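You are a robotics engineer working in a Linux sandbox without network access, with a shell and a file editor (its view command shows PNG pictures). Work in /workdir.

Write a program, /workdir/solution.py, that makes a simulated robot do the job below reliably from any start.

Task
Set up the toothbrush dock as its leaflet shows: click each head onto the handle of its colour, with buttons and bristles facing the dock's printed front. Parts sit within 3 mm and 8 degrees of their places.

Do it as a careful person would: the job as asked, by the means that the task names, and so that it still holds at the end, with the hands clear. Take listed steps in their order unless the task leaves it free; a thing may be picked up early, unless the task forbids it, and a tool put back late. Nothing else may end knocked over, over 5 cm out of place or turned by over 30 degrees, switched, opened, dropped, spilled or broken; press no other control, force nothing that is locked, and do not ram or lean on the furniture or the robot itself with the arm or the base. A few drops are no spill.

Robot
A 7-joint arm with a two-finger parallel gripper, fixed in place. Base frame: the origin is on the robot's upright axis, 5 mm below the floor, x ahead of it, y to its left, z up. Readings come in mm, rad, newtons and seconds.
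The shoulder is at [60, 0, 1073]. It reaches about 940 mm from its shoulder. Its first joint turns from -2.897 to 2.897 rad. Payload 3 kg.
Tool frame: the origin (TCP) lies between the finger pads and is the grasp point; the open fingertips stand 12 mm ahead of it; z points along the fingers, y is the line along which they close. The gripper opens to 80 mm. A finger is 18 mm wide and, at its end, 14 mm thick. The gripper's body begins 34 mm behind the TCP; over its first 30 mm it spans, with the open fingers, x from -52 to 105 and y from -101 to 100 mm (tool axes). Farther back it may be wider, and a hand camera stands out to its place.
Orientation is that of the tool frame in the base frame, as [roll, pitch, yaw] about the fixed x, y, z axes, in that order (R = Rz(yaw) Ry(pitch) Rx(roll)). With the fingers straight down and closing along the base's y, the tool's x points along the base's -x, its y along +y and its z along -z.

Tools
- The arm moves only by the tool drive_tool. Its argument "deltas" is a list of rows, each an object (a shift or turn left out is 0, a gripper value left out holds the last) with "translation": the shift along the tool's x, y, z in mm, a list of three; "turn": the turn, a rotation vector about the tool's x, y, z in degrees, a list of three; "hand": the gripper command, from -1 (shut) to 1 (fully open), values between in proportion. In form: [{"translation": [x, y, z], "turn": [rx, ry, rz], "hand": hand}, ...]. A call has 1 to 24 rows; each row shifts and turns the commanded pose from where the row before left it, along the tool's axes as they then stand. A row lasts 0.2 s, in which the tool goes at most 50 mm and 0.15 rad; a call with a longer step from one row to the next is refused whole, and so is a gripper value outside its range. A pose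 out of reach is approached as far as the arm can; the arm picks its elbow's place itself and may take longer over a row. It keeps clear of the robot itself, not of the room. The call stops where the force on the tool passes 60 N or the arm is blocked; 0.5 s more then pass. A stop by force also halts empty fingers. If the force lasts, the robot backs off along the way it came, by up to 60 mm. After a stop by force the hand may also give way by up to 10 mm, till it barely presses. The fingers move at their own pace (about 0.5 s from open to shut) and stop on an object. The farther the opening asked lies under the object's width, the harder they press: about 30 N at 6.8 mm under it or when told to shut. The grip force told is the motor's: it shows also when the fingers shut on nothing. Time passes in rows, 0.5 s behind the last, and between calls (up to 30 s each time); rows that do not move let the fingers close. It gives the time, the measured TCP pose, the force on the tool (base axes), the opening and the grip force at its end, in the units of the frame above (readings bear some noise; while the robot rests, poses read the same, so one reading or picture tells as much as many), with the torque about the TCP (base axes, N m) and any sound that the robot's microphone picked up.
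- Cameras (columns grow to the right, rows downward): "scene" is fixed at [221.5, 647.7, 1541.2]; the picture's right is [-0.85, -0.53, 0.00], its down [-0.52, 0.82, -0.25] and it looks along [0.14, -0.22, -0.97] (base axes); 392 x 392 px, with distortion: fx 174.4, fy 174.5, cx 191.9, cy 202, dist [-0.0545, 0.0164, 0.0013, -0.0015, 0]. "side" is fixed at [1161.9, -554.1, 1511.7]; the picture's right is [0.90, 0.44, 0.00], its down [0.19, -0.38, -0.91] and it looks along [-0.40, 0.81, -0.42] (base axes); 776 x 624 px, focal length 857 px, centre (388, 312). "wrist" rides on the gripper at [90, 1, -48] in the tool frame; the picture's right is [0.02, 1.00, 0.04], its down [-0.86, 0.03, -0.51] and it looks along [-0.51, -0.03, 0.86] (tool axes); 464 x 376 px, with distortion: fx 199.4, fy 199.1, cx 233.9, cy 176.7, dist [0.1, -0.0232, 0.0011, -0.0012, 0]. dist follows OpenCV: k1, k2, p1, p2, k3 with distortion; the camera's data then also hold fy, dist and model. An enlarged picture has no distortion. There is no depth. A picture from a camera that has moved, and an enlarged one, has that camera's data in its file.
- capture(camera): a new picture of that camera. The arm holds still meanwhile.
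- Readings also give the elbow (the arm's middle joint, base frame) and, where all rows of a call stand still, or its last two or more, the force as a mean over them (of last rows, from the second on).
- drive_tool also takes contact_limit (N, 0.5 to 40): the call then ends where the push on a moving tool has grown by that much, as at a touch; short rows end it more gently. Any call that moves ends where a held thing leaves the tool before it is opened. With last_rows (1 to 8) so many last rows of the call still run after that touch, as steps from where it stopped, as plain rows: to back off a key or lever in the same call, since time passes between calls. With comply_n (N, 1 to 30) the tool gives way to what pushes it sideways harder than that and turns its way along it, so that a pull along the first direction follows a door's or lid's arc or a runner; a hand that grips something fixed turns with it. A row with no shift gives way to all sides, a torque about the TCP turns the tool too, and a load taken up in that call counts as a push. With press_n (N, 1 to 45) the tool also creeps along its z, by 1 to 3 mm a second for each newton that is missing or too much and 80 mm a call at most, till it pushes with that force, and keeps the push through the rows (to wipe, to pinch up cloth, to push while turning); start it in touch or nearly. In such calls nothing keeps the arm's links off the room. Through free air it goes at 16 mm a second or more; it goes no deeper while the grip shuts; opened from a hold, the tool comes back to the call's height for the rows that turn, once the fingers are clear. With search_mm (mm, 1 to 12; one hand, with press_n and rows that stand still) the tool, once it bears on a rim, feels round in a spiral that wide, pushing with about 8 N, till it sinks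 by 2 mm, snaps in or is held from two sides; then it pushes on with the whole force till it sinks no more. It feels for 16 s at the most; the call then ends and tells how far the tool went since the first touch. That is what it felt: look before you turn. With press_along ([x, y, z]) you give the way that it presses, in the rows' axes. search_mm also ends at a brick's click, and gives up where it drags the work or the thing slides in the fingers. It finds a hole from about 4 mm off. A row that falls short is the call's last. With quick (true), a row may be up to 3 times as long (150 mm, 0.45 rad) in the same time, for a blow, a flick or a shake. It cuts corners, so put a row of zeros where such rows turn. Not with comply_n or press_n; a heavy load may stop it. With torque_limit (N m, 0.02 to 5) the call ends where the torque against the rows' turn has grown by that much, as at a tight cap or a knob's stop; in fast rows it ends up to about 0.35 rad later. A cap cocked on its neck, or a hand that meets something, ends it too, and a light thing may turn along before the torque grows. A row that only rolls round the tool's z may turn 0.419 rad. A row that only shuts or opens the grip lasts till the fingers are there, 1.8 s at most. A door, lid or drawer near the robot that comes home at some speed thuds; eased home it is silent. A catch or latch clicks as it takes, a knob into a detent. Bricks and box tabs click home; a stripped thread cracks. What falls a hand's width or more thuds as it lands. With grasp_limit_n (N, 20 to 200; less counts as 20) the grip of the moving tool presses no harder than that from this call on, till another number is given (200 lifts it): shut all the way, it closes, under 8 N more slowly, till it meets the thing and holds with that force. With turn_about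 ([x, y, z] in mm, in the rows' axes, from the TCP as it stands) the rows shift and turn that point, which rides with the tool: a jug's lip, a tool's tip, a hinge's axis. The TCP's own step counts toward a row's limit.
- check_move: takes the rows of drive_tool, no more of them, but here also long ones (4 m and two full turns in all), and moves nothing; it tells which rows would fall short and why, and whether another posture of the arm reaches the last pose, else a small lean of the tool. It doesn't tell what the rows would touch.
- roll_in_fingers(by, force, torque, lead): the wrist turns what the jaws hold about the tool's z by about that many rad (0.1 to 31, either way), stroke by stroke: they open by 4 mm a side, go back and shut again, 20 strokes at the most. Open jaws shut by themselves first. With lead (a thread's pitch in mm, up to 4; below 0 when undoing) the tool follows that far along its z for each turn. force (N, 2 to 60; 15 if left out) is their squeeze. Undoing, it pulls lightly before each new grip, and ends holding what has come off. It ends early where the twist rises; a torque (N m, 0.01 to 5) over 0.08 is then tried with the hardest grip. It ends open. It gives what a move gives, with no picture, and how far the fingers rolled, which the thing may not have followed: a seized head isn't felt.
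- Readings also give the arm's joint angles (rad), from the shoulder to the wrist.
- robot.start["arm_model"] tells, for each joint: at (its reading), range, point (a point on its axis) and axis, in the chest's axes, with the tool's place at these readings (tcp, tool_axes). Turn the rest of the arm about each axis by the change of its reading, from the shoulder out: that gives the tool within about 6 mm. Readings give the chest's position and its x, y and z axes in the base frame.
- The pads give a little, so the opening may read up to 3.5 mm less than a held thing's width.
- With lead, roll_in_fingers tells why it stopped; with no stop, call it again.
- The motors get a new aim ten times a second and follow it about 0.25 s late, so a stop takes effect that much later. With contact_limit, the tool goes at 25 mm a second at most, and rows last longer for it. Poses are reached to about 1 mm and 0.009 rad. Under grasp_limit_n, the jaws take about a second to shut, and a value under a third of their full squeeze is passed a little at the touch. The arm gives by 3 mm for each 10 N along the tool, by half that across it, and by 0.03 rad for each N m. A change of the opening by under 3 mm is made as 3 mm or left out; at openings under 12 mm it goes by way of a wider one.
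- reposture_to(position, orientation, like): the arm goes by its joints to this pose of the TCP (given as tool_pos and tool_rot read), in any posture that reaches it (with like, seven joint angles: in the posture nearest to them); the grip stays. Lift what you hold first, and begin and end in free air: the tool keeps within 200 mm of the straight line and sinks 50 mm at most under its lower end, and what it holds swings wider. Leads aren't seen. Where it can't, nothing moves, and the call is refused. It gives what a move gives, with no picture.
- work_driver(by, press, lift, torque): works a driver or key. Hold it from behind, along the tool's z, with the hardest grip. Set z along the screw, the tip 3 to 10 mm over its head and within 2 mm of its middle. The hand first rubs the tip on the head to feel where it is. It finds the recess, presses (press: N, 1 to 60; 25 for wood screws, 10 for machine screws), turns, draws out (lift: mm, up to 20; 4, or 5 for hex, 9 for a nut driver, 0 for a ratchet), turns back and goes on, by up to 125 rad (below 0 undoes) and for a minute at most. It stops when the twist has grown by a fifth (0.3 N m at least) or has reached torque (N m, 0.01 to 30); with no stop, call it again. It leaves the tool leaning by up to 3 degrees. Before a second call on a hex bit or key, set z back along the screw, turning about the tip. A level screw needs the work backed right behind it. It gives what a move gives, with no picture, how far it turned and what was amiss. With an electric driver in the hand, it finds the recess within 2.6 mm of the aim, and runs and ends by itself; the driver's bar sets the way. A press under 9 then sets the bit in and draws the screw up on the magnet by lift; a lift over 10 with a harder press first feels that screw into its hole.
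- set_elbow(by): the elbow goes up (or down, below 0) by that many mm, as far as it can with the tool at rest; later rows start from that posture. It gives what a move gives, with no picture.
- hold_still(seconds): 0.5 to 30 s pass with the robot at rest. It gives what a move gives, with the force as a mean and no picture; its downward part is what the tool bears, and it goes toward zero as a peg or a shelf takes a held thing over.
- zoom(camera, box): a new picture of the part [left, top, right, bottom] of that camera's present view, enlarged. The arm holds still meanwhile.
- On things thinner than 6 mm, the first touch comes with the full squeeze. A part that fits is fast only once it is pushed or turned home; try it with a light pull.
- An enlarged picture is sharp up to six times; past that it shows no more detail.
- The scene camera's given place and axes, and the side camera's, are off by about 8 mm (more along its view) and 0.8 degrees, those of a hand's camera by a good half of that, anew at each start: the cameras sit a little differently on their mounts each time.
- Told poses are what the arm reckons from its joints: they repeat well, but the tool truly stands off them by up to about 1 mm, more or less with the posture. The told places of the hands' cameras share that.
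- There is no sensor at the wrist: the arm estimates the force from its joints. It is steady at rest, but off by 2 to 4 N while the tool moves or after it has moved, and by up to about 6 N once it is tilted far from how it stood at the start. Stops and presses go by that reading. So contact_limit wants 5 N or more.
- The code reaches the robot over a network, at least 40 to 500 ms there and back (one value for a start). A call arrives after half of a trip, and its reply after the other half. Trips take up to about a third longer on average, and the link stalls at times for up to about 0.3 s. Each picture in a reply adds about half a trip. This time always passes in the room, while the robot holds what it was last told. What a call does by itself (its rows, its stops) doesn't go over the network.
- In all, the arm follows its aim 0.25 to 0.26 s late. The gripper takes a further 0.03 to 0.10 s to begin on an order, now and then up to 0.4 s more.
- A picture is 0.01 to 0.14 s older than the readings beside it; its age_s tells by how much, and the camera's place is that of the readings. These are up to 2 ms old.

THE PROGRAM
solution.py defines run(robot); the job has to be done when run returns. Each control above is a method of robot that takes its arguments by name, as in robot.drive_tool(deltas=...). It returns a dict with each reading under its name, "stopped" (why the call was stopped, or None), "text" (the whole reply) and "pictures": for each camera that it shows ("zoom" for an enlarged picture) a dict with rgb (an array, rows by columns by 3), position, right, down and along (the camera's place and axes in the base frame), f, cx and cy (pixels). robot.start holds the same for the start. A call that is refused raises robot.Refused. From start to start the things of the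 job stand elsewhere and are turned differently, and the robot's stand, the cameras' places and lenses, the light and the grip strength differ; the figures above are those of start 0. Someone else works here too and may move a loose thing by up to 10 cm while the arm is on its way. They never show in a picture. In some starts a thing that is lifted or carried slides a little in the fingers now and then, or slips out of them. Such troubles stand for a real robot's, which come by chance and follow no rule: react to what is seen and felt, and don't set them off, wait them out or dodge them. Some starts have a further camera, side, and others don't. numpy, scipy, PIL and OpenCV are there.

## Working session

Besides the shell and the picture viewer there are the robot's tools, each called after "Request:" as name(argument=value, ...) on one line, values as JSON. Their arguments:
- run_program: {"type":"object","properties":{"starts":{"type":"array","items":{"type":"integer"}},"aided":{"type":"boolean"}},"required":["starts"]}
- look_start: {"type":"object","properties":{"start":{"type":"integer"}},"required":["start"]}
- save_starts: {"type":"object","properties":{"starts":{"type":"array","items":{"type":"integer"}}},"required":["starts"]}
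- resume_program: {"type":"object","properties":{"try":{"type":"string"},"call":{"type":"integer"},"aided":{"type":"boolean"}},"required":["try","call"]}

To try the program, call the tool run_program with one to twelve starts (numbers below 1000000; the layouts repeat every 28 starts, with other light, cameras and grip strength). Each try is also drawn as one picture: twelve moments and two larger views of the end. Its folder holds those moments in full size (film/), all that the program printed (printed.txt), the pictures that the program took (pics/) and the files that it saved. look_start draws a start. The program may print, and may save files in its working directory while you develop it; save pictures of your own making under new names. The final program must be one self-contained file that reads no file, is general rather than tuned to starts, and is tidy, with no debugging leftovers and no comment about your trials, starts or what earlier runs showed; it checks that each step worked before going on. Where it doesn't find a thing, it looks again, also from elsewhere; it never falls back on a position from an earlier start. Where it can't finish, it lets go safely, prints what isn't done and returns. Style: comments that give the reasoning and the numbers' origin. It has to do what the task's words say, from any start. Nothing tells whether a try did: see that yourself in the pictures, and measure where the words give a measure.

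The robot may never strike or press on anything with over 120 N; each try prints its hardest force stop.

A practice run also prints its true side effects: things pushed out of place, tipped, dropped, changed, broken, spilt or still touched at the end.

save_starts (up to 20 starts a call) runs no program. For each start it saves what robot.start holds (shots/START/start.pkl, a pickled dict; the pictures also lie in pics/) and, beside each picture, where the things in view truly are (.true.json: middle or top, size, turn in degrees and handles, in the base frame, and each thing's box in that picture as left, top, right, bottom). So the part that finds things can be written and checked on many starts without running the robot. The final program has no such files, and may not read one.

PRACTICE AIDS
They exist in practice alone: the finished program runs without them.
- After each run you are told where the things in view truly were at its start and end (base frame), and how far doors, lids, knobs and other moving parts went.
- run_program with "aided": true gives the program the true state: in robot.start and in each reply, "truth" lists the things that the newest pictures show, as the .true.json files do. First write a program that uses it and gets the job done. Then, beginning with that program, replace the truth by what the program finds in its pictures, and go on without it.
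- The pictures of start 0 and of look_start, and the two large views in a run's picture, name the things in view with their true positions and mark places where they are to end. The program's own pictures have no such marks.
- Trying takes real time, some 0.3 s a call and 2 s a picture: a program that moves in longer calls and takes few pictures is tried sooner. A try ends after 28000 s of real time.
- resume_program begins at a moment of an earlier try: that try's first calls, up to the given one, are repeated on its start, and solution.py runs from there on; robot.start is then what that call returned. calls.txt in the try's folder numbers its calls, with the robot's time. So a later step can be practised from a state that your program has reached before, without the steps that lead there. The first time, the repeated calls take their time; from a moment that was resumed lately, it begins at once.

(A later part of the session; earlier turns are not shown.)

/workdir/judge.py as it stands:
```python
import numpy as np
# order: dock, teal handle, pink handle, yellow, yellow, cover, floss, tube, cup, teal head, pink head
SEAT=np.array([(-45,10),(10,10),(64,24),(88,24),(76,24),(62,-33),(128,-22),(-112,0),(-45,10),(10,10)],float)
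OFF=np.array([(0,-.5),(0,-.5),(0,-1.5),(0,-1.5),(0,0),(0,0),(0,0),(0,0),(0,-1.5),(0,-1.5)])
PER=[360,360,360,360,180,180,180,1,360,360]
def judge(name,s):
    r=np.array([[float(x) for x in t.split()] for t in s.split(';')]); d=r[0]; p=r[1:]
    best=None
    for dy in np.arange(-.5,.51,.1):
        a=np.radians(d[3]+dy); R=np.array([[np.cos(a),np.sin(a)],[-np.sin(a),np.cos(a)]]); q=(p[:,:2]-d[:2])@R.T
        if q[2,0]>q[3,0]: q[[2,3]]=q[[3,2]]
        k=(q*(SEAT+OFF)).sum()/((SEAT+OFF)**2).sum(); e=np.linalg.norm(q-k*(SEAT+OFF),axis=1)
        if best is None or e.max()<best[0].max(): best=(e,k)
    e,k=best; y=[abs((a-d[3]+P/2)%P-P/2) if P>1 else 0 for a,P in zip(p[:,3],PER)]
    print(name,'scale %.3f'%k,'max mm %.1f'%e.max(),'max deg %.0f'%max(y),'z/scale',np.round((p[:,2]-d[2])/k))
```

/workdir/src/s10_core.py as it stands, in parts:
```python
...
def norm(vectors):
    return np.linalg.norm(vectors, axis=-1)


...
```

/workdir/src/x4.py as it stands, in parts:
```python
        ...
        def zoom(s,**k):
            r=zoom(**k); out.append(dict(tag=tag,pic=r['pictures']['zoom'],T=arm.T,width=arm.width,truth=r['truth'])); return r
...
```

View /workdir/runs/045_start25/film.png

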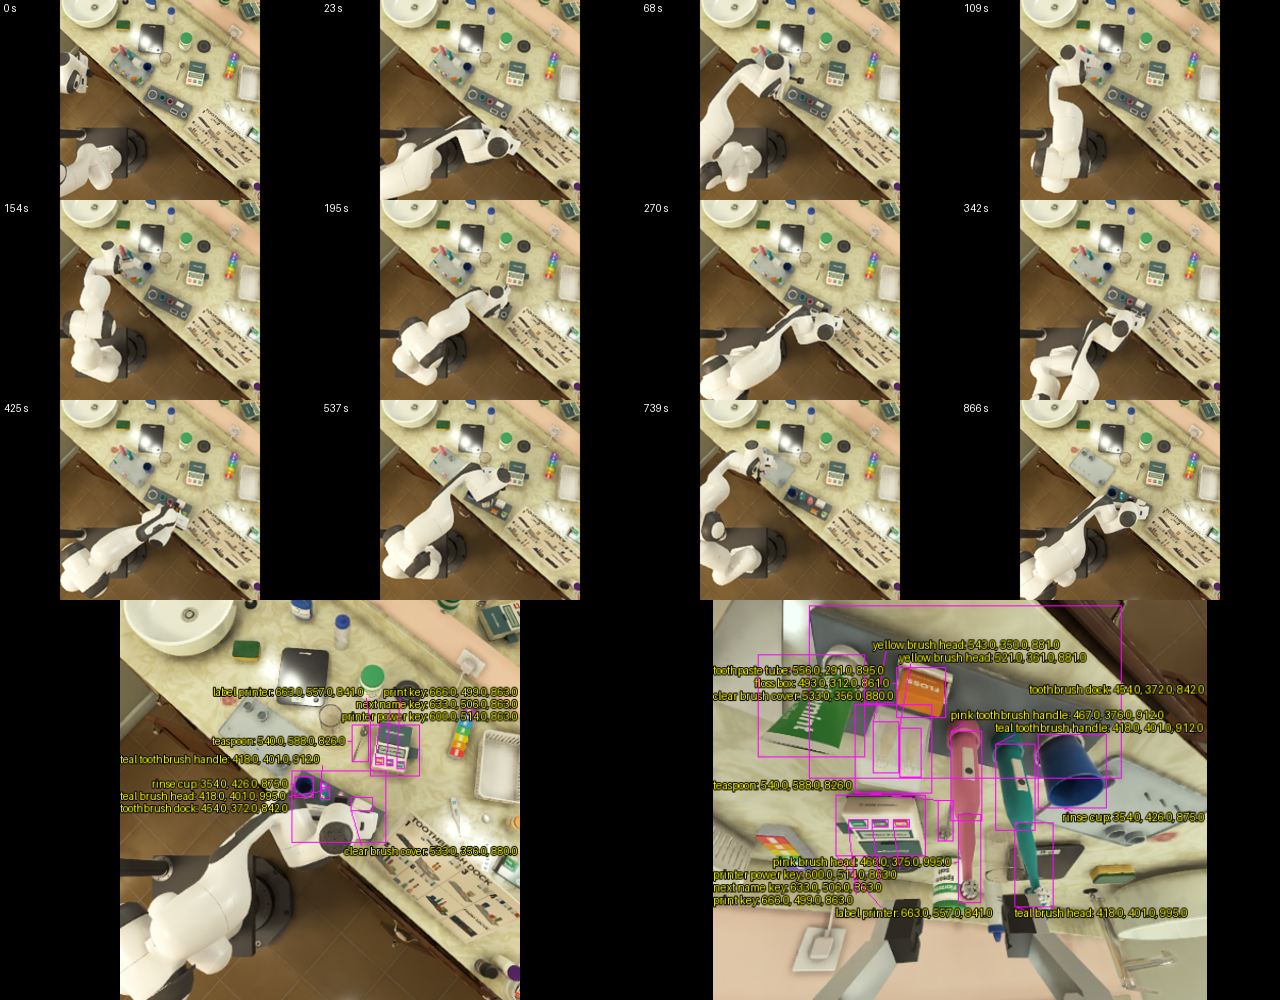

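Request:
run_program(starts=[1001,2002,3003,4004,5006,6008])

```text
start 1001: the program ran to its end; ended at 1269 s after 647 calls; force stops 0; side effects: none; picture: runs/046_start1001/film.png
truly, at the start (base frame, mm): toothbrush dock middle [543.0, 399.0, 837.0], turned -26.0 degrees; teal toothbrush handle middle [252.0, 644.0, 886.0], turned 38.0 degrees; pink toothbrush handle middle [205.0, 678.0, 886.0], turned -93.0 degrees; yellow brush head middle [217.0, 530.0, 850.0], turned -101.0 degrees; yellow brush head middle [160.0, 615.0, 850.0], turned 152.0 degrees; clear brush cover middle [297.0, 596.0, 857.0], turned 129.0 degrees; floss box middle [260.0, 509.0, 839.0], turned -43.0 degrees; toothpaste tube middle [317.0, 485.0, 871.0], turned 166.0 degrees; rinse cup middle [347.0, 543.0, 853.0], turned -50.0 degrees; teal brush head middle [207.0, 568.0, 850.0], turned -47.0 degrees; pink brush head middle [157.0, 582.0, 850.0], turned 42.0 degrees
truly, at the end (base frame, mm): toothbrush dock middle [543.0, 399.0, 837.0], turned -26.0 degrees; teal toothbrush handle middle [509.0, 426.0, 901.0], turned -29.0 degrees; pink toothbrush handle middle [555.0, 403.0, 901.0], turned -24.0 degrees; yellow brush head middle [626.0, 381.0, 872.0], turned -27.0 degrees; yellow brush head middle [605.0, 391.0, 872.0], turned -27.0 degrees; clear brush cover middle [616.0, 387.0, 872.0], turned -26.0 degrees; floss box middle [581.0, 346.0, 854.0], turned -26.0 degrees; toothpaste tube middle [640.0, 328.0, 886.0], turned -26.0 degrees; rinse cup middle [450.0, 445.0, 867.0], turned 11.0 degrees; teal brush head middle [509.0, 425.0, 978.0], turned -26.0 degrees; pink brush head middle [554.0, 402.0, 978.0], turned -26.0 degrees; print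 key middle [643.0, 556.0, 860.0], slid to -0.0 (shut 0.0, open 2.0); next name key middle [629.0, 587.0, 860.0], slid to -0.0 (shut 0.0, open 2.0); printer power key middle [614.0, 618.0, 860.0], slid to -0.0 (shut 0.0, open 2.0); label printer middle [687.0, 595.0, 837.0], turned -64.0 degrees; tape cover middle [718.0, 630.0, 859.0], turned to -0.0 degrees (shut 0.0, open 115.0)
truly, parts that move: print key slides from 0 (shut) to 2 (open) mm: -0 at the start, -0 to -0 on the way, -0 at the end; next name key slides from 0 (shut) to 2 (open) mm: -0 at the start, -0 to -0 on the way, -0 at the end; printer power key slides from 0 (shut) to 2 (open) mm: -0 at the start, -0 to -0 on the way, -0 at the end; tape cover turns from 0 (shut) to 115 (open) degrees: -0 at the start, -0 to -0 on the way, -0 at the end; scale tare button slides from 0 (shut) to 2 (open) mm: -0 at the start, -0 to -0 on the way, -0 at the end; left drawer slides from 0 (shut) to 340 (open) mm: 0 at the start, 0 to 0 on the way, 0 at the end; thermometer key slides from 0 (shut) to 2 (open) mm: -0 at the start, -0 to -0 on the way, -0 at the end

start 2002: the program ran to its end; ended at 1196 s after 643 calls; force stops 0; side effects: none; picture: runs/046_start2002/film.png
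truly, at the start (base frame, mm): toothbrush dock middle [650.0, 149.0, 842.0], turned -62.0 degrees; teal toothbrush handle middle [493.0, 465.0, 893.0], turned -46.0 degrees; pink toothbrush handle middle [472.0, 522.0, 893.0], turned -135.0 degrees; yellow brush head middle [363.0, 502.0, 856.0], turned 129.0 degrees; yellow brush head middle [408.0, 365.0, 856.0], turned -156.0 degrees; clear brush cover middle [511.0, 383.0, 864.0], turned -136.0 degrees; floss box middle [444.0, 348.0, 845.0], turned -71.0 degrees; toothpaste tube middle [457.0, 290.0, 878.0], turned -38.0 degrees; rinse cup middle [539.0, 322.0, 859.0], turned -73.0 degrees; teal brush head middle [392.0, 464.0, 856.0], turned -18.0 degrees; pink brush head middle [415.0, 420.0, 856.0], turned -104.0 degrees; toothbrush tray middle [463.0, 409.0, 830.0], turned -70.0 degrees
truly, at the end (base frame, mm): toothbrush dock middle [650.0, 149.0, 842.0], turned -62.0 degrees; teal toothbrush handle middle [638.0, 192.0, 909.0], turned -65.0 degrees; pink toothbrush handle middle [662.0, 145.0, 909.0], turned -63.0 degrees; yellow brush head middle [708.0, 84.0, 879.0], turned -63.0 degrees; yellow brush head middle [698.0, 104.0, 879.0], turned -62.0 degrees; clear brush cover middle [704.0, 95.0, 879.0], turned 118.0 degrees; floss box middle [649.0, 81.0, 861.0], turned -62.0 degrees; toothpaste tube middle [688.0, 30.0, 893.0], turned 118.0 degrees; rinse cup middle [598.0, 245.0, 874.0], turned -88.0 degrees; teal brush head middle [637.0, 191.0, 989.0], turned -61.0 degrees; pink brush head middle [661.0, 144.0, 989.0], turned -62.0 degrees; print key middle [821.0, 204.0, 864.0], slid to -0.0 (shut 0.0, open 2.0); next name key middle [809.0, 236.0, 864.0], slid to -0.0 (shut 0.0, open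 2.0); printer power key middle [796.0, 267.0, 864.0], slid to -0.0 (shut 0.0, open 2.0); label printer middle [867.0, 239.0, 842.0], turned -68.0 degrees; teaspoon middle [752.0, 329.0, 828.0], turned 48.0 degrees
truly, parts that move: printer power key slides from 0 (shut) to 2 (open) mm: -0 at the start, -0 to -0 on the way, -0 at the end; next name key slides from 0 (shut) to 2 (open) mm: -0 at the start, -0 to -0 on the way, -0 at the end; print key slides from 0 (shut) to 2 (open) mm: -0 at the start, -0 to -0 on the way, -0 at the end; thermometer key slides from 0 (shut) to 2 (open) mm: -0 at the start, -0 to -0 on the way, -0 at the end; left drawer slides from 0 (shut) to 340 (open) mm: 0 at the start, 0 to 0 on the way, 0 at the end; scale tare button slides from 0 (shut) to 2 (open) mm: -0 at the start, -0 to -0 on the way, -0 at the end; tape cover turns from 0 (shut) to 115 (open) degrees: -0 at the start, -0 to -0 on the way, -0 at the end

start 3003: the program ran to its end; ended at 1290 s after 591 calls; force stops 0; side effects: none; picture: runs/046_start3003/film.png
truly, at the start (base frame, mm): toothbrush dock middle [638.0, 204.0, 838.0], turned -58.0 degrees; teal toothbrush handle middle [447.0, 512.0, 887.0], turned 14.0 degrees; pink toothbrush handle middle [415.0, 561.0, 887.0], turned -82.0 degrees; yellow brush head middle [378.0, 412.0, 851.0], turned -149.0 degrees; yellow brush head middle [335.0, 482.0, 851.0], turned 6.0 degrees; clear brush cover middle [470.0, 454.0, 858.0], turned -47.0 degrees; floss box middle [439.0, 374.0, 841.0], turned 178.0 degrees; toothpaste tube middle [452.0, 340.0, 872.0], turned -8.0 degrees; rinse cup middle [525.0, 403.0, 854.0], turned 74.0 degrees; teal brush head middle [360.0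, 507.0, 851.0], turned 126.0 degrees; pink brush head middle [358.0, 447.0, 851.0], turned -87.0 degrees; toothbrush tray middle [431.0, 453.0, 826.0], turned -57.0 degrees; scale tare button middle [543.0, 543.0, 835.0], slid to -0.0 (shut 0.0, open 2.0)
truly, at the end (base frame, mm): toothbrush dock middle [639.0, 204.0, 838.0], turned -58.0 degrees; teal toothbrush handle middle [624.0, 244.0, 902.0], turned -59.0 degrees; pink toothbrush handle middle [651.0, 201.0, 902.0], turned -56.0 degrees; yellow brush head middle [700.0, 146.0, 873.0], turned -56.0 degrees; yellow brush head middle [688.0, 165.0, 873.0], turned -60.0 degrees; clear brush cover middle [696.0, 156.0, 873.0], turned 122.0 degrees; floss box middle [643.0, 139.0, 855.0], turned 122.0 degrees; toothpaste tube middle [686.0, 93.0, 887.0], turned 123.0 degrees; rinse cup middle [582.0, 292.0, 868.0], turned 130.0 degrees; teal brush head middle [623.0, 244.0, 979.0], turned -59.0 degrees; pink brush head middle [650.0, 200.0, 979.0], turned -57.0 degrees; print key middle [799.0, 247.0, 861.0], slid to -0.0 (shut 0.0, open 2.0); next name key middle [797.0, 280.0, 861.0], slid to -0.0 (shut 0.0, open 2.0); printer power key middle [795.0, 314.0, 861.0], slid to -0.0 (shut 0.0, open 2.0); label printer middle [854.0, 266.0, 838.0], turned -87.0 degrees; teaspoon middle [689.0, 404.0, 823.0], turned 31.0 degrees
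truly, parts that move: scale tare button slides from 0 (shut) to 2 (open) mm: -0 at the start, -0 to -0 on the way, -0 at the end; next name key slides from 0 (shut) to 2 (open) mm: -0 at the start, -0 to -0 on the way, -0 at the end; print key slides from 0 (shut) to 2 (open) mm: -0 at the start, -0 to -0 on the way, -0 at the end; printer power key slides from 0 (shut) to 2 (open) mm: -0 at the start, -0 to -0 on the way, -0 at the end; left drawer slides from 0 (shut) to 340 (open) mm: 0 at the start, 0 to 0 on the way, 0 at the end; tape cover turns from 0 (shut) to 115 (open) degrees: -0 at the start, -0 to -0 on the way, -0 at the end; thermometer key slides from 0 (shut) to 2 (open) mm: -0 at the start, -0 to -0 on the way, -0 at the end

start 4004: the program ran to its end; ended at 962 s after 551 calls; force stops 0; side effects: none; picture: runs/046_start4004/film.png
truly, at the start (base frame, mm): toothbrush dock middle [547.0, 575.0, 848.0], turned -23.0 degrees; teal toothbrush handle middle [220.0, 792.0, 900.0], turned 99.0 degrees; pink toothbrush handle middle [167.0, 825.0, 900.0], turned -94.0 degrees; yellow brush head middle [121.0, 747.0, 862.0], turned 176.0 degrees; yellow brush head middle [138.0, 694.0, 862.0], turned 27.0 degrees; clear brush cover middle [287.0, 740.0, 870.0], turned 31.0 degrees; floss box middle [259.0, 645.0, 851.0], turned -146.0 degrees; toothpaste tube middle [304.0, 630.0, 885.0], turned -149.0 degrees; rinse cup middle [356.0, 718.0, 865.0], turned -54.0 degrees; teal brush head middle [193.0, 669.0, 862.0], turned -119.0 degrees; pink brush head middle [189.0, 705.0, 862.0], turned -80.0 degrees
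truly, at the end (base frame, mm): toothbrush dock middle [547.0, 574.0, 848.0], turned -24.0 degrees; teal toothbrush handle middle [509.0, 601.0, 916.0], turned -21.0 degrees; pink toothbrush handle middle [559.0, 579.0, 916.0], turned -29.0 degrees; yellow brush head middle [635.0, 560.0, 886.0], turned -23.0 degrees; yellow brush head middle [613.0, 569.0, 886.0], turned -23.0 degrees; clear brush cover middle [625.0, 566.0, 886.0], turned -24.0 degrees; floss box middle [590.0, 520.0, 867.0], turned 157.0 degrees; toothpaste tube middle [654.0, 503.0, 900.0], turned -24.0 degrees; rinse cup middle [445.0, 619.0, 881.0], turned -58.0 degrees; teal brush head middle [509.0, 601.0, 999.0], turned -23.0 degrees; pink brush head middle [559.0, 578.0, 999.0], turned -23.0 degrees; printer power key middle [646.0, 678.0, 869.0], slid to -0.0 (shut 0.0, open 2.0); next name key middle [680.0, 678.0, 869.0], slid to -0.0 (shut 0.0, open 2.0); print key middle [714.0, 677.0, 869.0], slid to -0.0 (shut 0.0, open 2.0); label printer middle [699.0, 733.0, 847.0], turned -1.0 degrees; tumbler middle [497.0, 785.0, 875.0], turned -45.0 degrees
truly, parts that move: printer power key slides from 0 (shut) to 2 (open) mm: -0 at the start, -0 to -0 on the way, -0 at the end; next name key slides from 0 (shut) to 2 (open) mm: -0 at the start, -0 to -0 on the way, -0 at the end; print key slides from 0 (shut) to 2 (open) mm: -0 at the start, -0 to -0 on the way, -0 at the end; left drawer slides from 0 (shut) to 340 (open) mm: 53.8 at the start, 53.8 to 53.8 on the way, 53.8 at the end; scale tare button slides from 0 (shut) to 2 (open) mm: -0 at the start, -0 to -0 on the way, -0 at the end; tape cover turns from 0 (shut) to 115 (open) degrees: -0 at the start, -0 to -0 on the way,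 -0 at the end; thermometer key slides from 0 (shut) to 1 (open) mm: -0 at the start, -0 to -0 on the way, -0 at the end; soap dispenser pump slides from 0 (shut) to 13 (open) mm: -0 at the start, -0 to -0 on the way, -0 at the end

start 5006: the program ran to its end; ended at 992 s after 518 calls; force stops 0; side effects: none; picture: runs/046_start5006/film.png
truly, at the start (base frame, mm): toothbrush dock middle [615.0, 374.0, 836.0], turned -51.0 degrees; teal toothbrush handle middle [400.0, 673.0, 890.0], turned -18.0 degrees; pink toothbrush handle middle [359.0, 722.0, 890.0], turned -120.0 degrees; yellow brush head middle [337.0, 580.0, 850.0], turned -91.0 degrees; yellow brush head middle [341.0, 547.0, 850.0], turned -136.0 degrees; clear brush cover middle [435.0, 609.0, 858.0], turned 0.0 degrees; floss box middle [390.0, 539.0, 839.0], turned 108.0 degrees; toothpaste tube middle [425.0, 485.0, 873.0], turned -50.0 degrees; rinse cup middle [480.0, 544.0, 853.0], turned -7.0 degrees; teal brush head middle [287.0, 656.0, 850.0], turned 161.0 degrees; pink brush head middle [318.0, 629.0, 850.0], turned 26.0 degrees
truly, at the end (base frame, mm): toothbrush dock middle [614.0, 373.0, 836.0], turned -52.0 degrees; teal toothbrush handle middle [593.0, 415.0, 906.0], turned -54.0 degrees; pink toothbrush handle middle [627.0, 371.0, 906.0], turned -54.0 degrees; yellow brush head middle [672.0, 336.0, 875.0], turned -54.0 degrees; yellow brush head middle [687.0, 317.0, 875.0], turned -53.0 degrees; clear brush cover middle [681.0, 327.0, 874.0], turned -53.0 degrees; floss box middle [627.0, 303.0, 855.0], turned 128.0 degrees; toothpaste tube middle [677.0, 256.0, 890.0], turned 129.0 degrees; rinse cup middle [543.0, 462.0, 869.0],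 turned 73.0 degrees; teal brush head middle [592.0, 414.0, 991.0], turned -51.0 degrees; pink brush head middle [627.0, 370.0, 991.0], turned -51.0 degrees; print key middle [782.0, 461.0, 856.0], slid to -0.0 (shut 0.0, open 2.0); next name key middle [764.0, 490.0, 856.0], slid to -0.0 (shut 0.0, open 2.0); printer power key middle [746.0, 519.0, 856.0], slid to -0.0 (shut 0.0, open 2.0); teaspoon middle [677.0, 539.0, 819.0], turned 46.0 degrees; tumbler middle [597.0, 613.0, 858.0], turned -68.0 degrees
truly, parts that move: print key slides from 0 (shut) to 2 (open) mm: -0 at the start, -0 to -0 on the way, -0 at the end; next name key slides from 0 (shut) to 2 (open) mm: -0 at the start, -0 to -0 on the way, -0 at the end; printer power key slides from 0 (shut) to 2 (open) mm: -0 at the start, -0 to -0 on the way, -0 at the end; scale tare button slides from 0 (shut) to 2 (open) mm: -0 at the start, -0 to -0 on the way, -0 at the end; left drawer slides from 0 (shut) to 340 (open) mm: 0 at the start, 0 to 0 on the way, 0 at the end

start 6008: the program ran to its end; ended at 981 s after 545 calls; force stops 0; side effects: none; picture: runs/046_start6008/film.png
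truly, at the start (base frame, mm): toothbrush dock middle [648.0, -101.0, 838.0], turned -96.0 degrees; teal toothbrush handle middle [629.0, 305.0, 891.0], turned -112.0 degrees; pink toothbrush handle middle [617.0, 365.0, 891.0], turned -147.0 degrees; yellow brush head middle [508.0, 351.0, 852.0], turned 127.0 degrees; yellow brush head middle [515.0, 271.0, 852.0], turned -91.0 degrees; clear brush cover middle [651.0, 248.0, 860.0], turned -92.0 degrees; floss box middle [534.0, 192.0, 841.0], turned 50.0 degrees; toothpaste tube middle [564.0, 132.0, 875.0], turned -132.0 degrees; rinse cup middle [660.0, 158.0, 855.0], turned -147.0 degrees; teal brush head middle [516.0, 221.0, 852.0], turned -162.0 degrees; pink brush head middle [507.0, 313.0, 852.0], turned -9.0 degrees
truly, at the end (base frame, mm): toothbrush dock middle [648.0, -101.0, 838.0], turned -96.0 degrees; teal toothbrush handle middle [662.0, -58.0, 906.0], turned -97.0 degrees; pink toothbrush handle middle [657.0, -111.0, 906.0], turned -93.0 degrees; yellow brush head middle [661.0, -190.0, 876.0], turned -96.0 degrees; yellow brush head middle [664.0, -166.0, 876.0], turned -95.0 degrees; clear brush cover middle [664.0, -178.0, 876.0], turned 83.0 degrees; floss box middle [609.0, -159.0, 857.0], turned -96.0 degrees; toothpaste tube middle [613.0, -225.0, 891.0], turned -96.0 degrees; rinse cup middle [660.0, 9.0, 871.0], turned -112.0 degrees; teal brush head middle [661.0, -57.0, 989.0], turned -95.0 degrees; pink brush head middle [656.0, -111.0, 989.0], turned -95.0 degrees; next name key middle [851.0, -58.0, 859.0], slid to -0.0 (shut 0.0, open 2.0); printer power key middle [841.0, -26.0, 859.0], slid to -0.0 (shut 0.0, open 2.0); print key middle [861.0, -90.0, 859.0], slid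 to -0.0 (shut 0.0, open 2.0); tumbler middle [782.0, 116.0, 861.0], turned -131.0 degrees; teaspoon middle [814.0, 40.0, 822.0], turned 15.0 degrees
truly, parts that move: printer power key slides from 0 (shut) to 2 (open) mm: -0 at the start, -0 to -0 on the way, -0 at the end; next name key slides from 0 (shut) to 2 (open) mm: -0 at the start, -0 to -0 on the way, -0 at the end; print key slides from 0 (shut) to 2 (open) mm: -0 at the start, -0 to -0 on the way, -0 at the end; soap dispenser pump slides from 0 (shut) to 13 (open) mm: -0 at the start, -0 to -0 on the way, -0 at the end; scale tare button slides from 0 (shut) to 2 (open) mm: -0 at the start, -0 to -0 on the way, -0 at the end; thermometer key slides from 0 (shut) to 2 (open) mm: -0 at the start, -0 to -0 on the way, -0 at the end; left drawer slides from 0 (shut) to 340 (open) mm: 0 at the start, 0 to 0 on the way, 0 at the end
```

```bash
cd /workdir && for d in runs/046*; do echo "$d: $(cat $d/printed.txt | head -5)"; done; python3 - <<'E'
exec(open('/workdir/judge.py').read())
judge(1001,'543 399 837 -26;509 426 901 -29;555 403 901 -24;626 381 872 -27;605 391 872 -27;616 387 872 -26;581 346 854 -26;640 328 886 -26;450 445 867 11;509 425 978 -26;554 402 978 -26')
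judge(2002,'650 149 842 -62;638 192 909 -65;662 145 909 -63;708 84 879 -63;698 104 879 -62;704 95 879 118;649 81 861 -62;688 30 893 118;598 245 874 -88;637 191 989 -61;661 144 989 -62')
judge(3003,'639 204 838 -58;624 244 902 -59;651 201 902 -56;700 146 873 -56;688 165 873 -60;696 156 873 122;643 139 855 122;686 93 887 123;582 292 868 130;623 244 979 -59;650 200 979 -57')
judge(4004,'547 574 848 -24;509 601 916 -21;559 579 916 -29;635 560 886 -23;613 569 886 -23;625 566 886 -24;590 520 867 157;654 503 900 -24;445 619 881 -58;509 601 999 -23;559 578 999 -23')
judge(5006,'614 373 836 -52;593 415 906 -54;627 371 906 -54;672 336 875 -54;687 317 875 -53;681 327 874 -53;627 303 855 128;677 256 890 129;543 462 869 73;592 414 991 -51;627 370 991 -51')
judge(6008,'648 -101 838 -96;662 -58 906 -97;657 -111 906 -93;661 -190 876 -96;664 -166 876 -95;664 -178 876 83;609 -159 857 -96;613 -225 891 -96;660 9 871 -112;661 -57 989 -95;656 -111 989 -95')
import glob
from PIL import Image, ImageDraw
ds=sorted(glob.glob('runs/04[56]*'))
M=Image.new('RGB',(4*440,3*356))
for i,d in enumerate(ds):
    im=Image.open(d+'/film.png').convert('RGB'); w,h=im.size
    c=im.crop((713,600,1207,1000)).resize((440,356)); ImageDraw.Draw(c).text((4,340),d[9:],fill='red'); M.paste(c,(i%4*440,i//4*356))
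M.save('v/a.png')
E
ls runs/045_start24 runs/045_start24/pics | head -14; grep -v "drive_tool$\|zoom$" runs/04[56]*/calls.txt | head -20; cmp solution.py runs/046_start1001/solution.py && echo same; grep -n "open(\|pickle\|truth\|start[0-9]\|trial run\|earlier run" solution.py | head
```

```text
runs/046_start1001: 
runs/046_start2002: 
runs/046_start3003: 
runs/046_start4004: 
runs/046_start5006: 
runs/046_start6008: 
1001 scale 0.928 max mm 0.8 max deg 3 z/scale [ 69.  69.  38.  38.  38.  18.  53.  32. 152. 152.]
2002 scale 0.965 max mm 1.4 max deg 3 z/scale [ 69.  69.  38.  38.  38.  20.  53.  33. 152. 152.]
3003 scale 0.930 max mm 1.1 max deg 2 z/scale [ 69.  69.  38.  38.  38.  18.  53.  32. 152. 152.]
4004 scale 0.989 max mm 1.4 max deg 5 z/scale [ 69.  69.  38.  38.  38.  19.  53.  33. 153. 153.]
5006 scale 1.018 max mm 0.9 max deg 2 z/scale [ 69.  69.  38.  38.  37.  19.  53.  32. 152. 152.]
6008 scale 0.990 max mm 1.0 max deg 3 z/scale [ 69.  69.  38.  38.  38.  19.  54.  33. 153. 153.]
runs/045_start24:
calls.txt
film
film.png
pics
printed.txt
solution.py

runs/045_start24/pics:
000_scene.json
000_scene.png
000_side.json
000_side.png
000_wrist.json
runs/045_start25/calls.txt:57 118.5 s reposture_to
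runs/045_start25/calls.txt:461 783.2 s reposture_to
runs/046_start2002/calls.txt:29 49.0 s reposture_to
runs/046_start2002/calls.txt:436 790.1 s reposture_to
runs/046_start3003/calls.txt:341 745.7 s reposture_to
same
```

View /workdir/v/a.png

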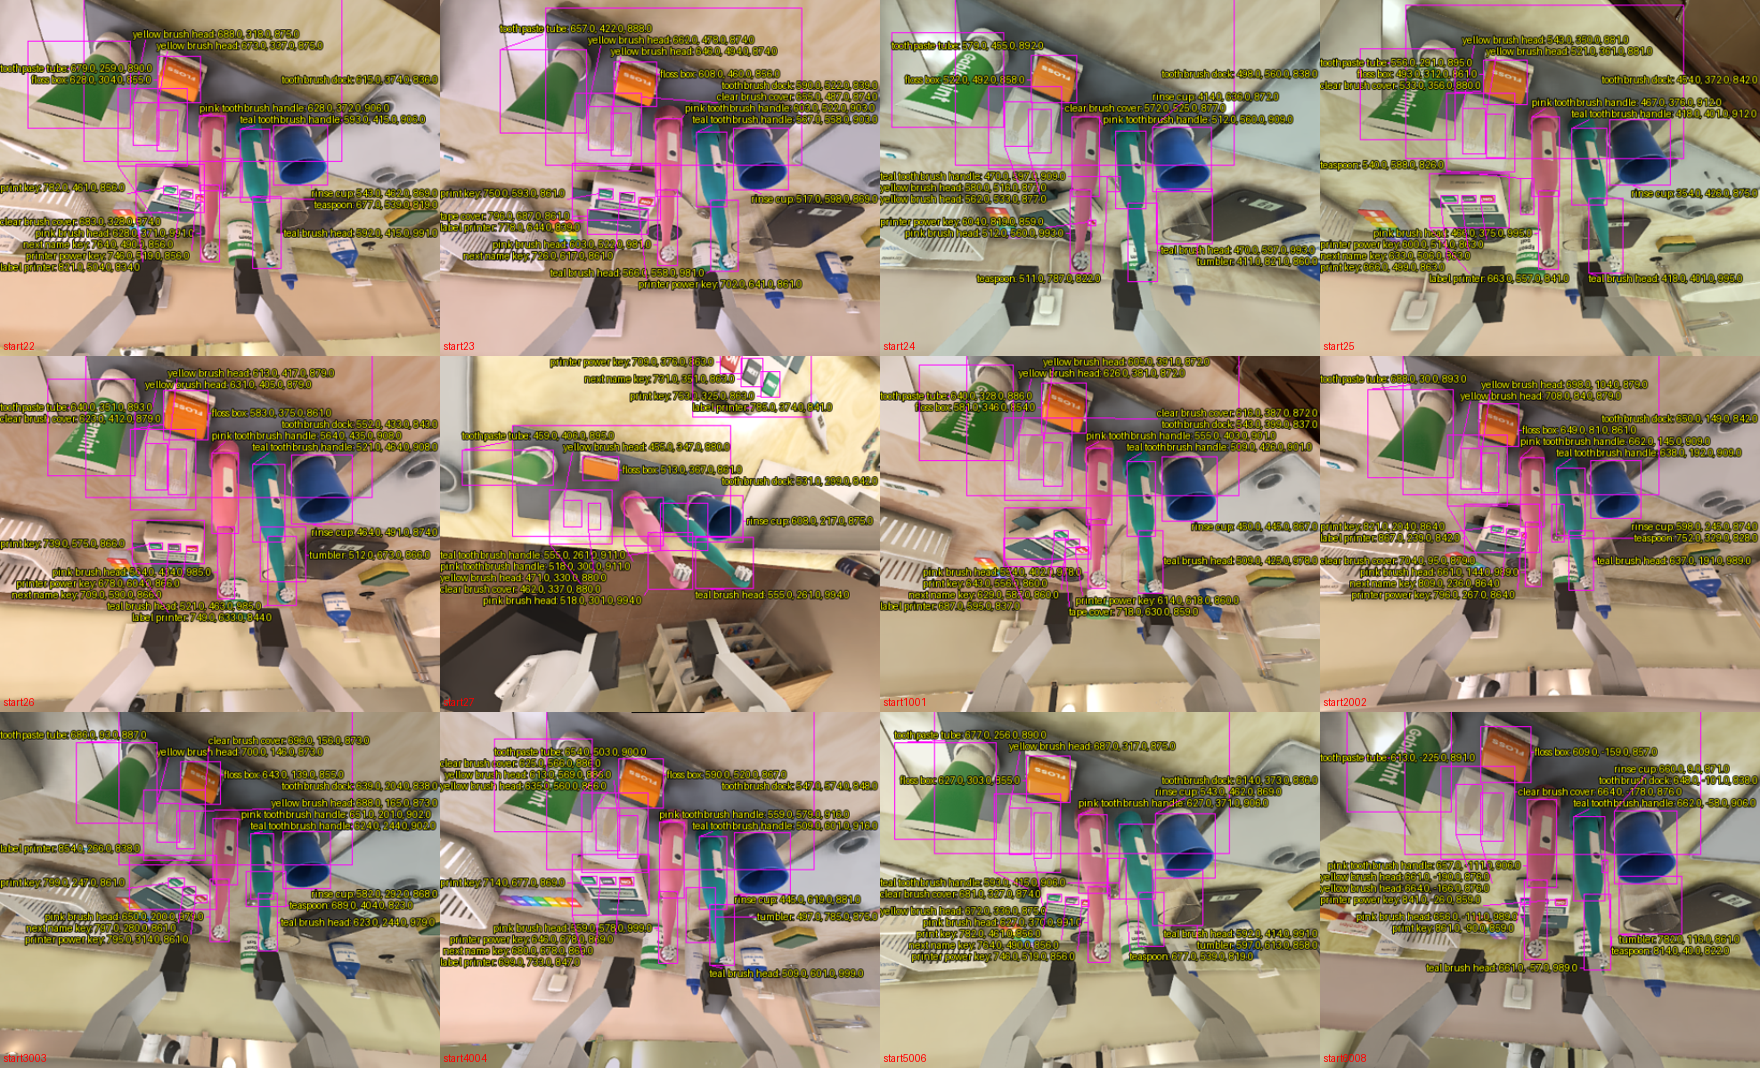

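```bash
cd /workdir && python3 - <<'E'
import glob,json,numpy as np,os
for d in sorted(glob.glob('runs/04[56]*')):
    fs=sorted(f for f in glob.glob(d+'/pics/*.json') if 'zoom' in f and 'true' not in f)
    J=[json.load(open(f)) for f in fs]
    if not J: print(d,os.listdir(d+'/pics')[:12]); continue
    P=np.array([j['position'] for j in J]); s=np.linalg.norm(np.diff(P,axis=0),axis=1)
    want=np.array([53.9,70.2,62.0,73.7])
    hits=[os.path.basename(fs[i])[:3] for i in range(len(s)-3) if (abs(s[i:i+4]-want)<4).all()]
    print(d,len(fs),os.path.basename(fs[-1]),hits)
E
```

```text
runs/045_start22 139 569_zoom.json ['007', '021', '053']
runs/045_start23 167 687_zoom.json ['009', '022', '053']
runs/045_start24 163 633_zoom.json ['007', '020', '052', '077', '529']
runs/045_start25 132 542_zoom.json ['009', '021', '054']
runs/045_start26 139 574_zoom.json ['008', '022', '055']
runs/045_start27 158 615_zoom.json ['009', '022', '056', '069', '082', '109']
runs/046_start1001 186 702_zoom.json ['009', '022', '054', '340', '499']
runs/046_start2002 181 699_zoom.json ['025', '041', '073', '604']
runs/046_start3003 160 644_zoom.json ['007', '021', '054']
runs/046_start4004 147 598_zoom.json ['007', '020', '052']
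runs/046_start5006 139 567_zoom.json ['008', '021', '053']
runs/046_start6008 153 592_zoom.json ['007', '020', '049', '075', '449']
```

```bash
cd /workdir && python3 - <<'E'
import glob,os
from PIL import Image, ImageDraw
cases=[('045_start24',529),('046_start1001',340),('046_start1001',499),('046_start2002',604),('046_start6008',449)]
W,H=250,230
M=Image.new('RGB',(8*W,len(cases)*H))
for r,(d,n) in enumerate(cases):
    fs=sorted(glob.glob(f'runs/{d}/pics/*zoom.png')); i=[int(os.path.basename(f)[:3]) for f in fs].index(n)
    for c,k in enumerate((-6,-5,-4,-3,-2,-1,0,5)):
        im=Image.open(fs[i+k]).convert('RGB'); im.thumbnail((W,H)); ImageDraw.Draw(im).text((3,3),d[9:]+' '+os.path.basename(fs[i+k])[:3],fill='red'); M.paste(im,(c*W,r*H))
M.save('v/a.png')
E
```

```text
(no output)
```

View /workdir/v/a.png

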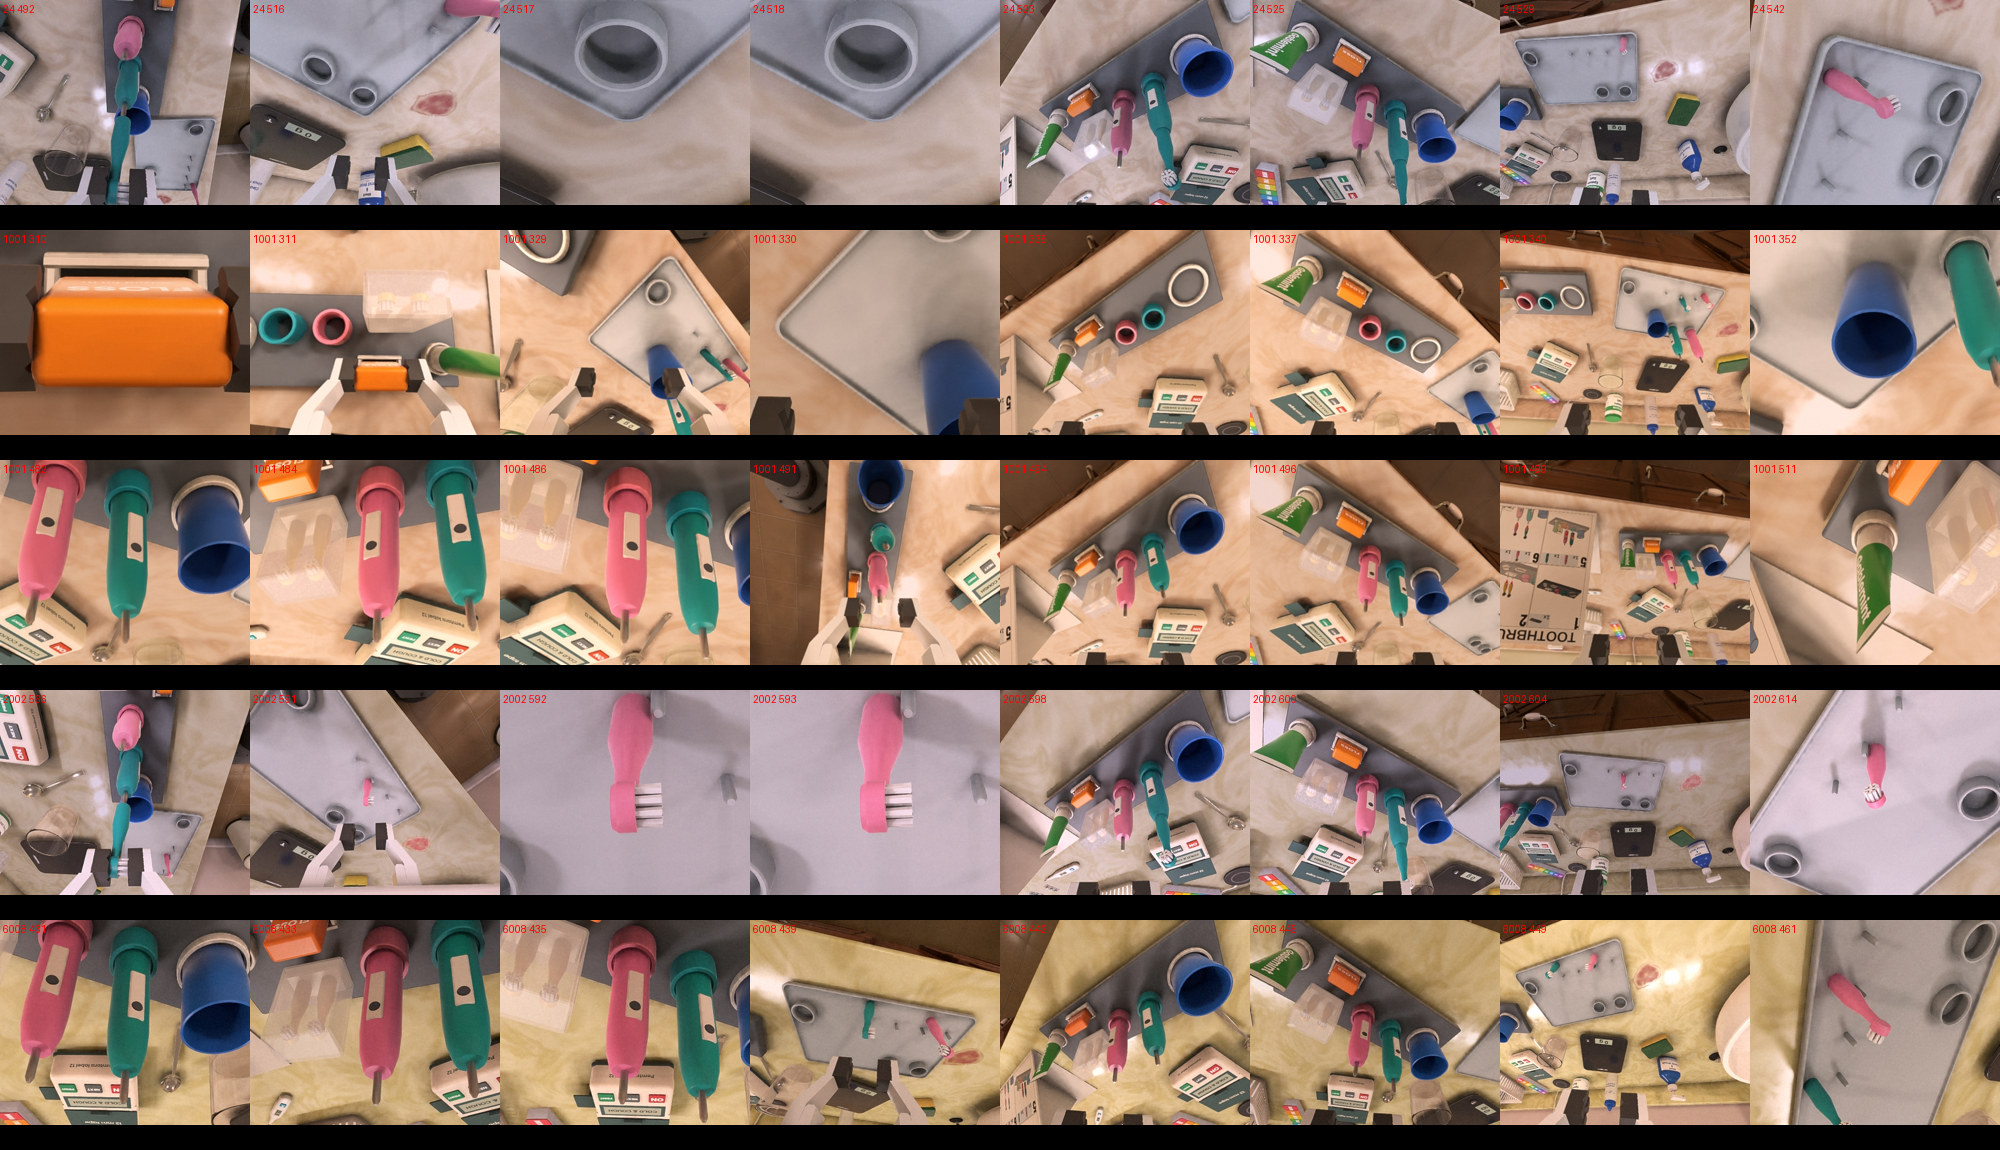

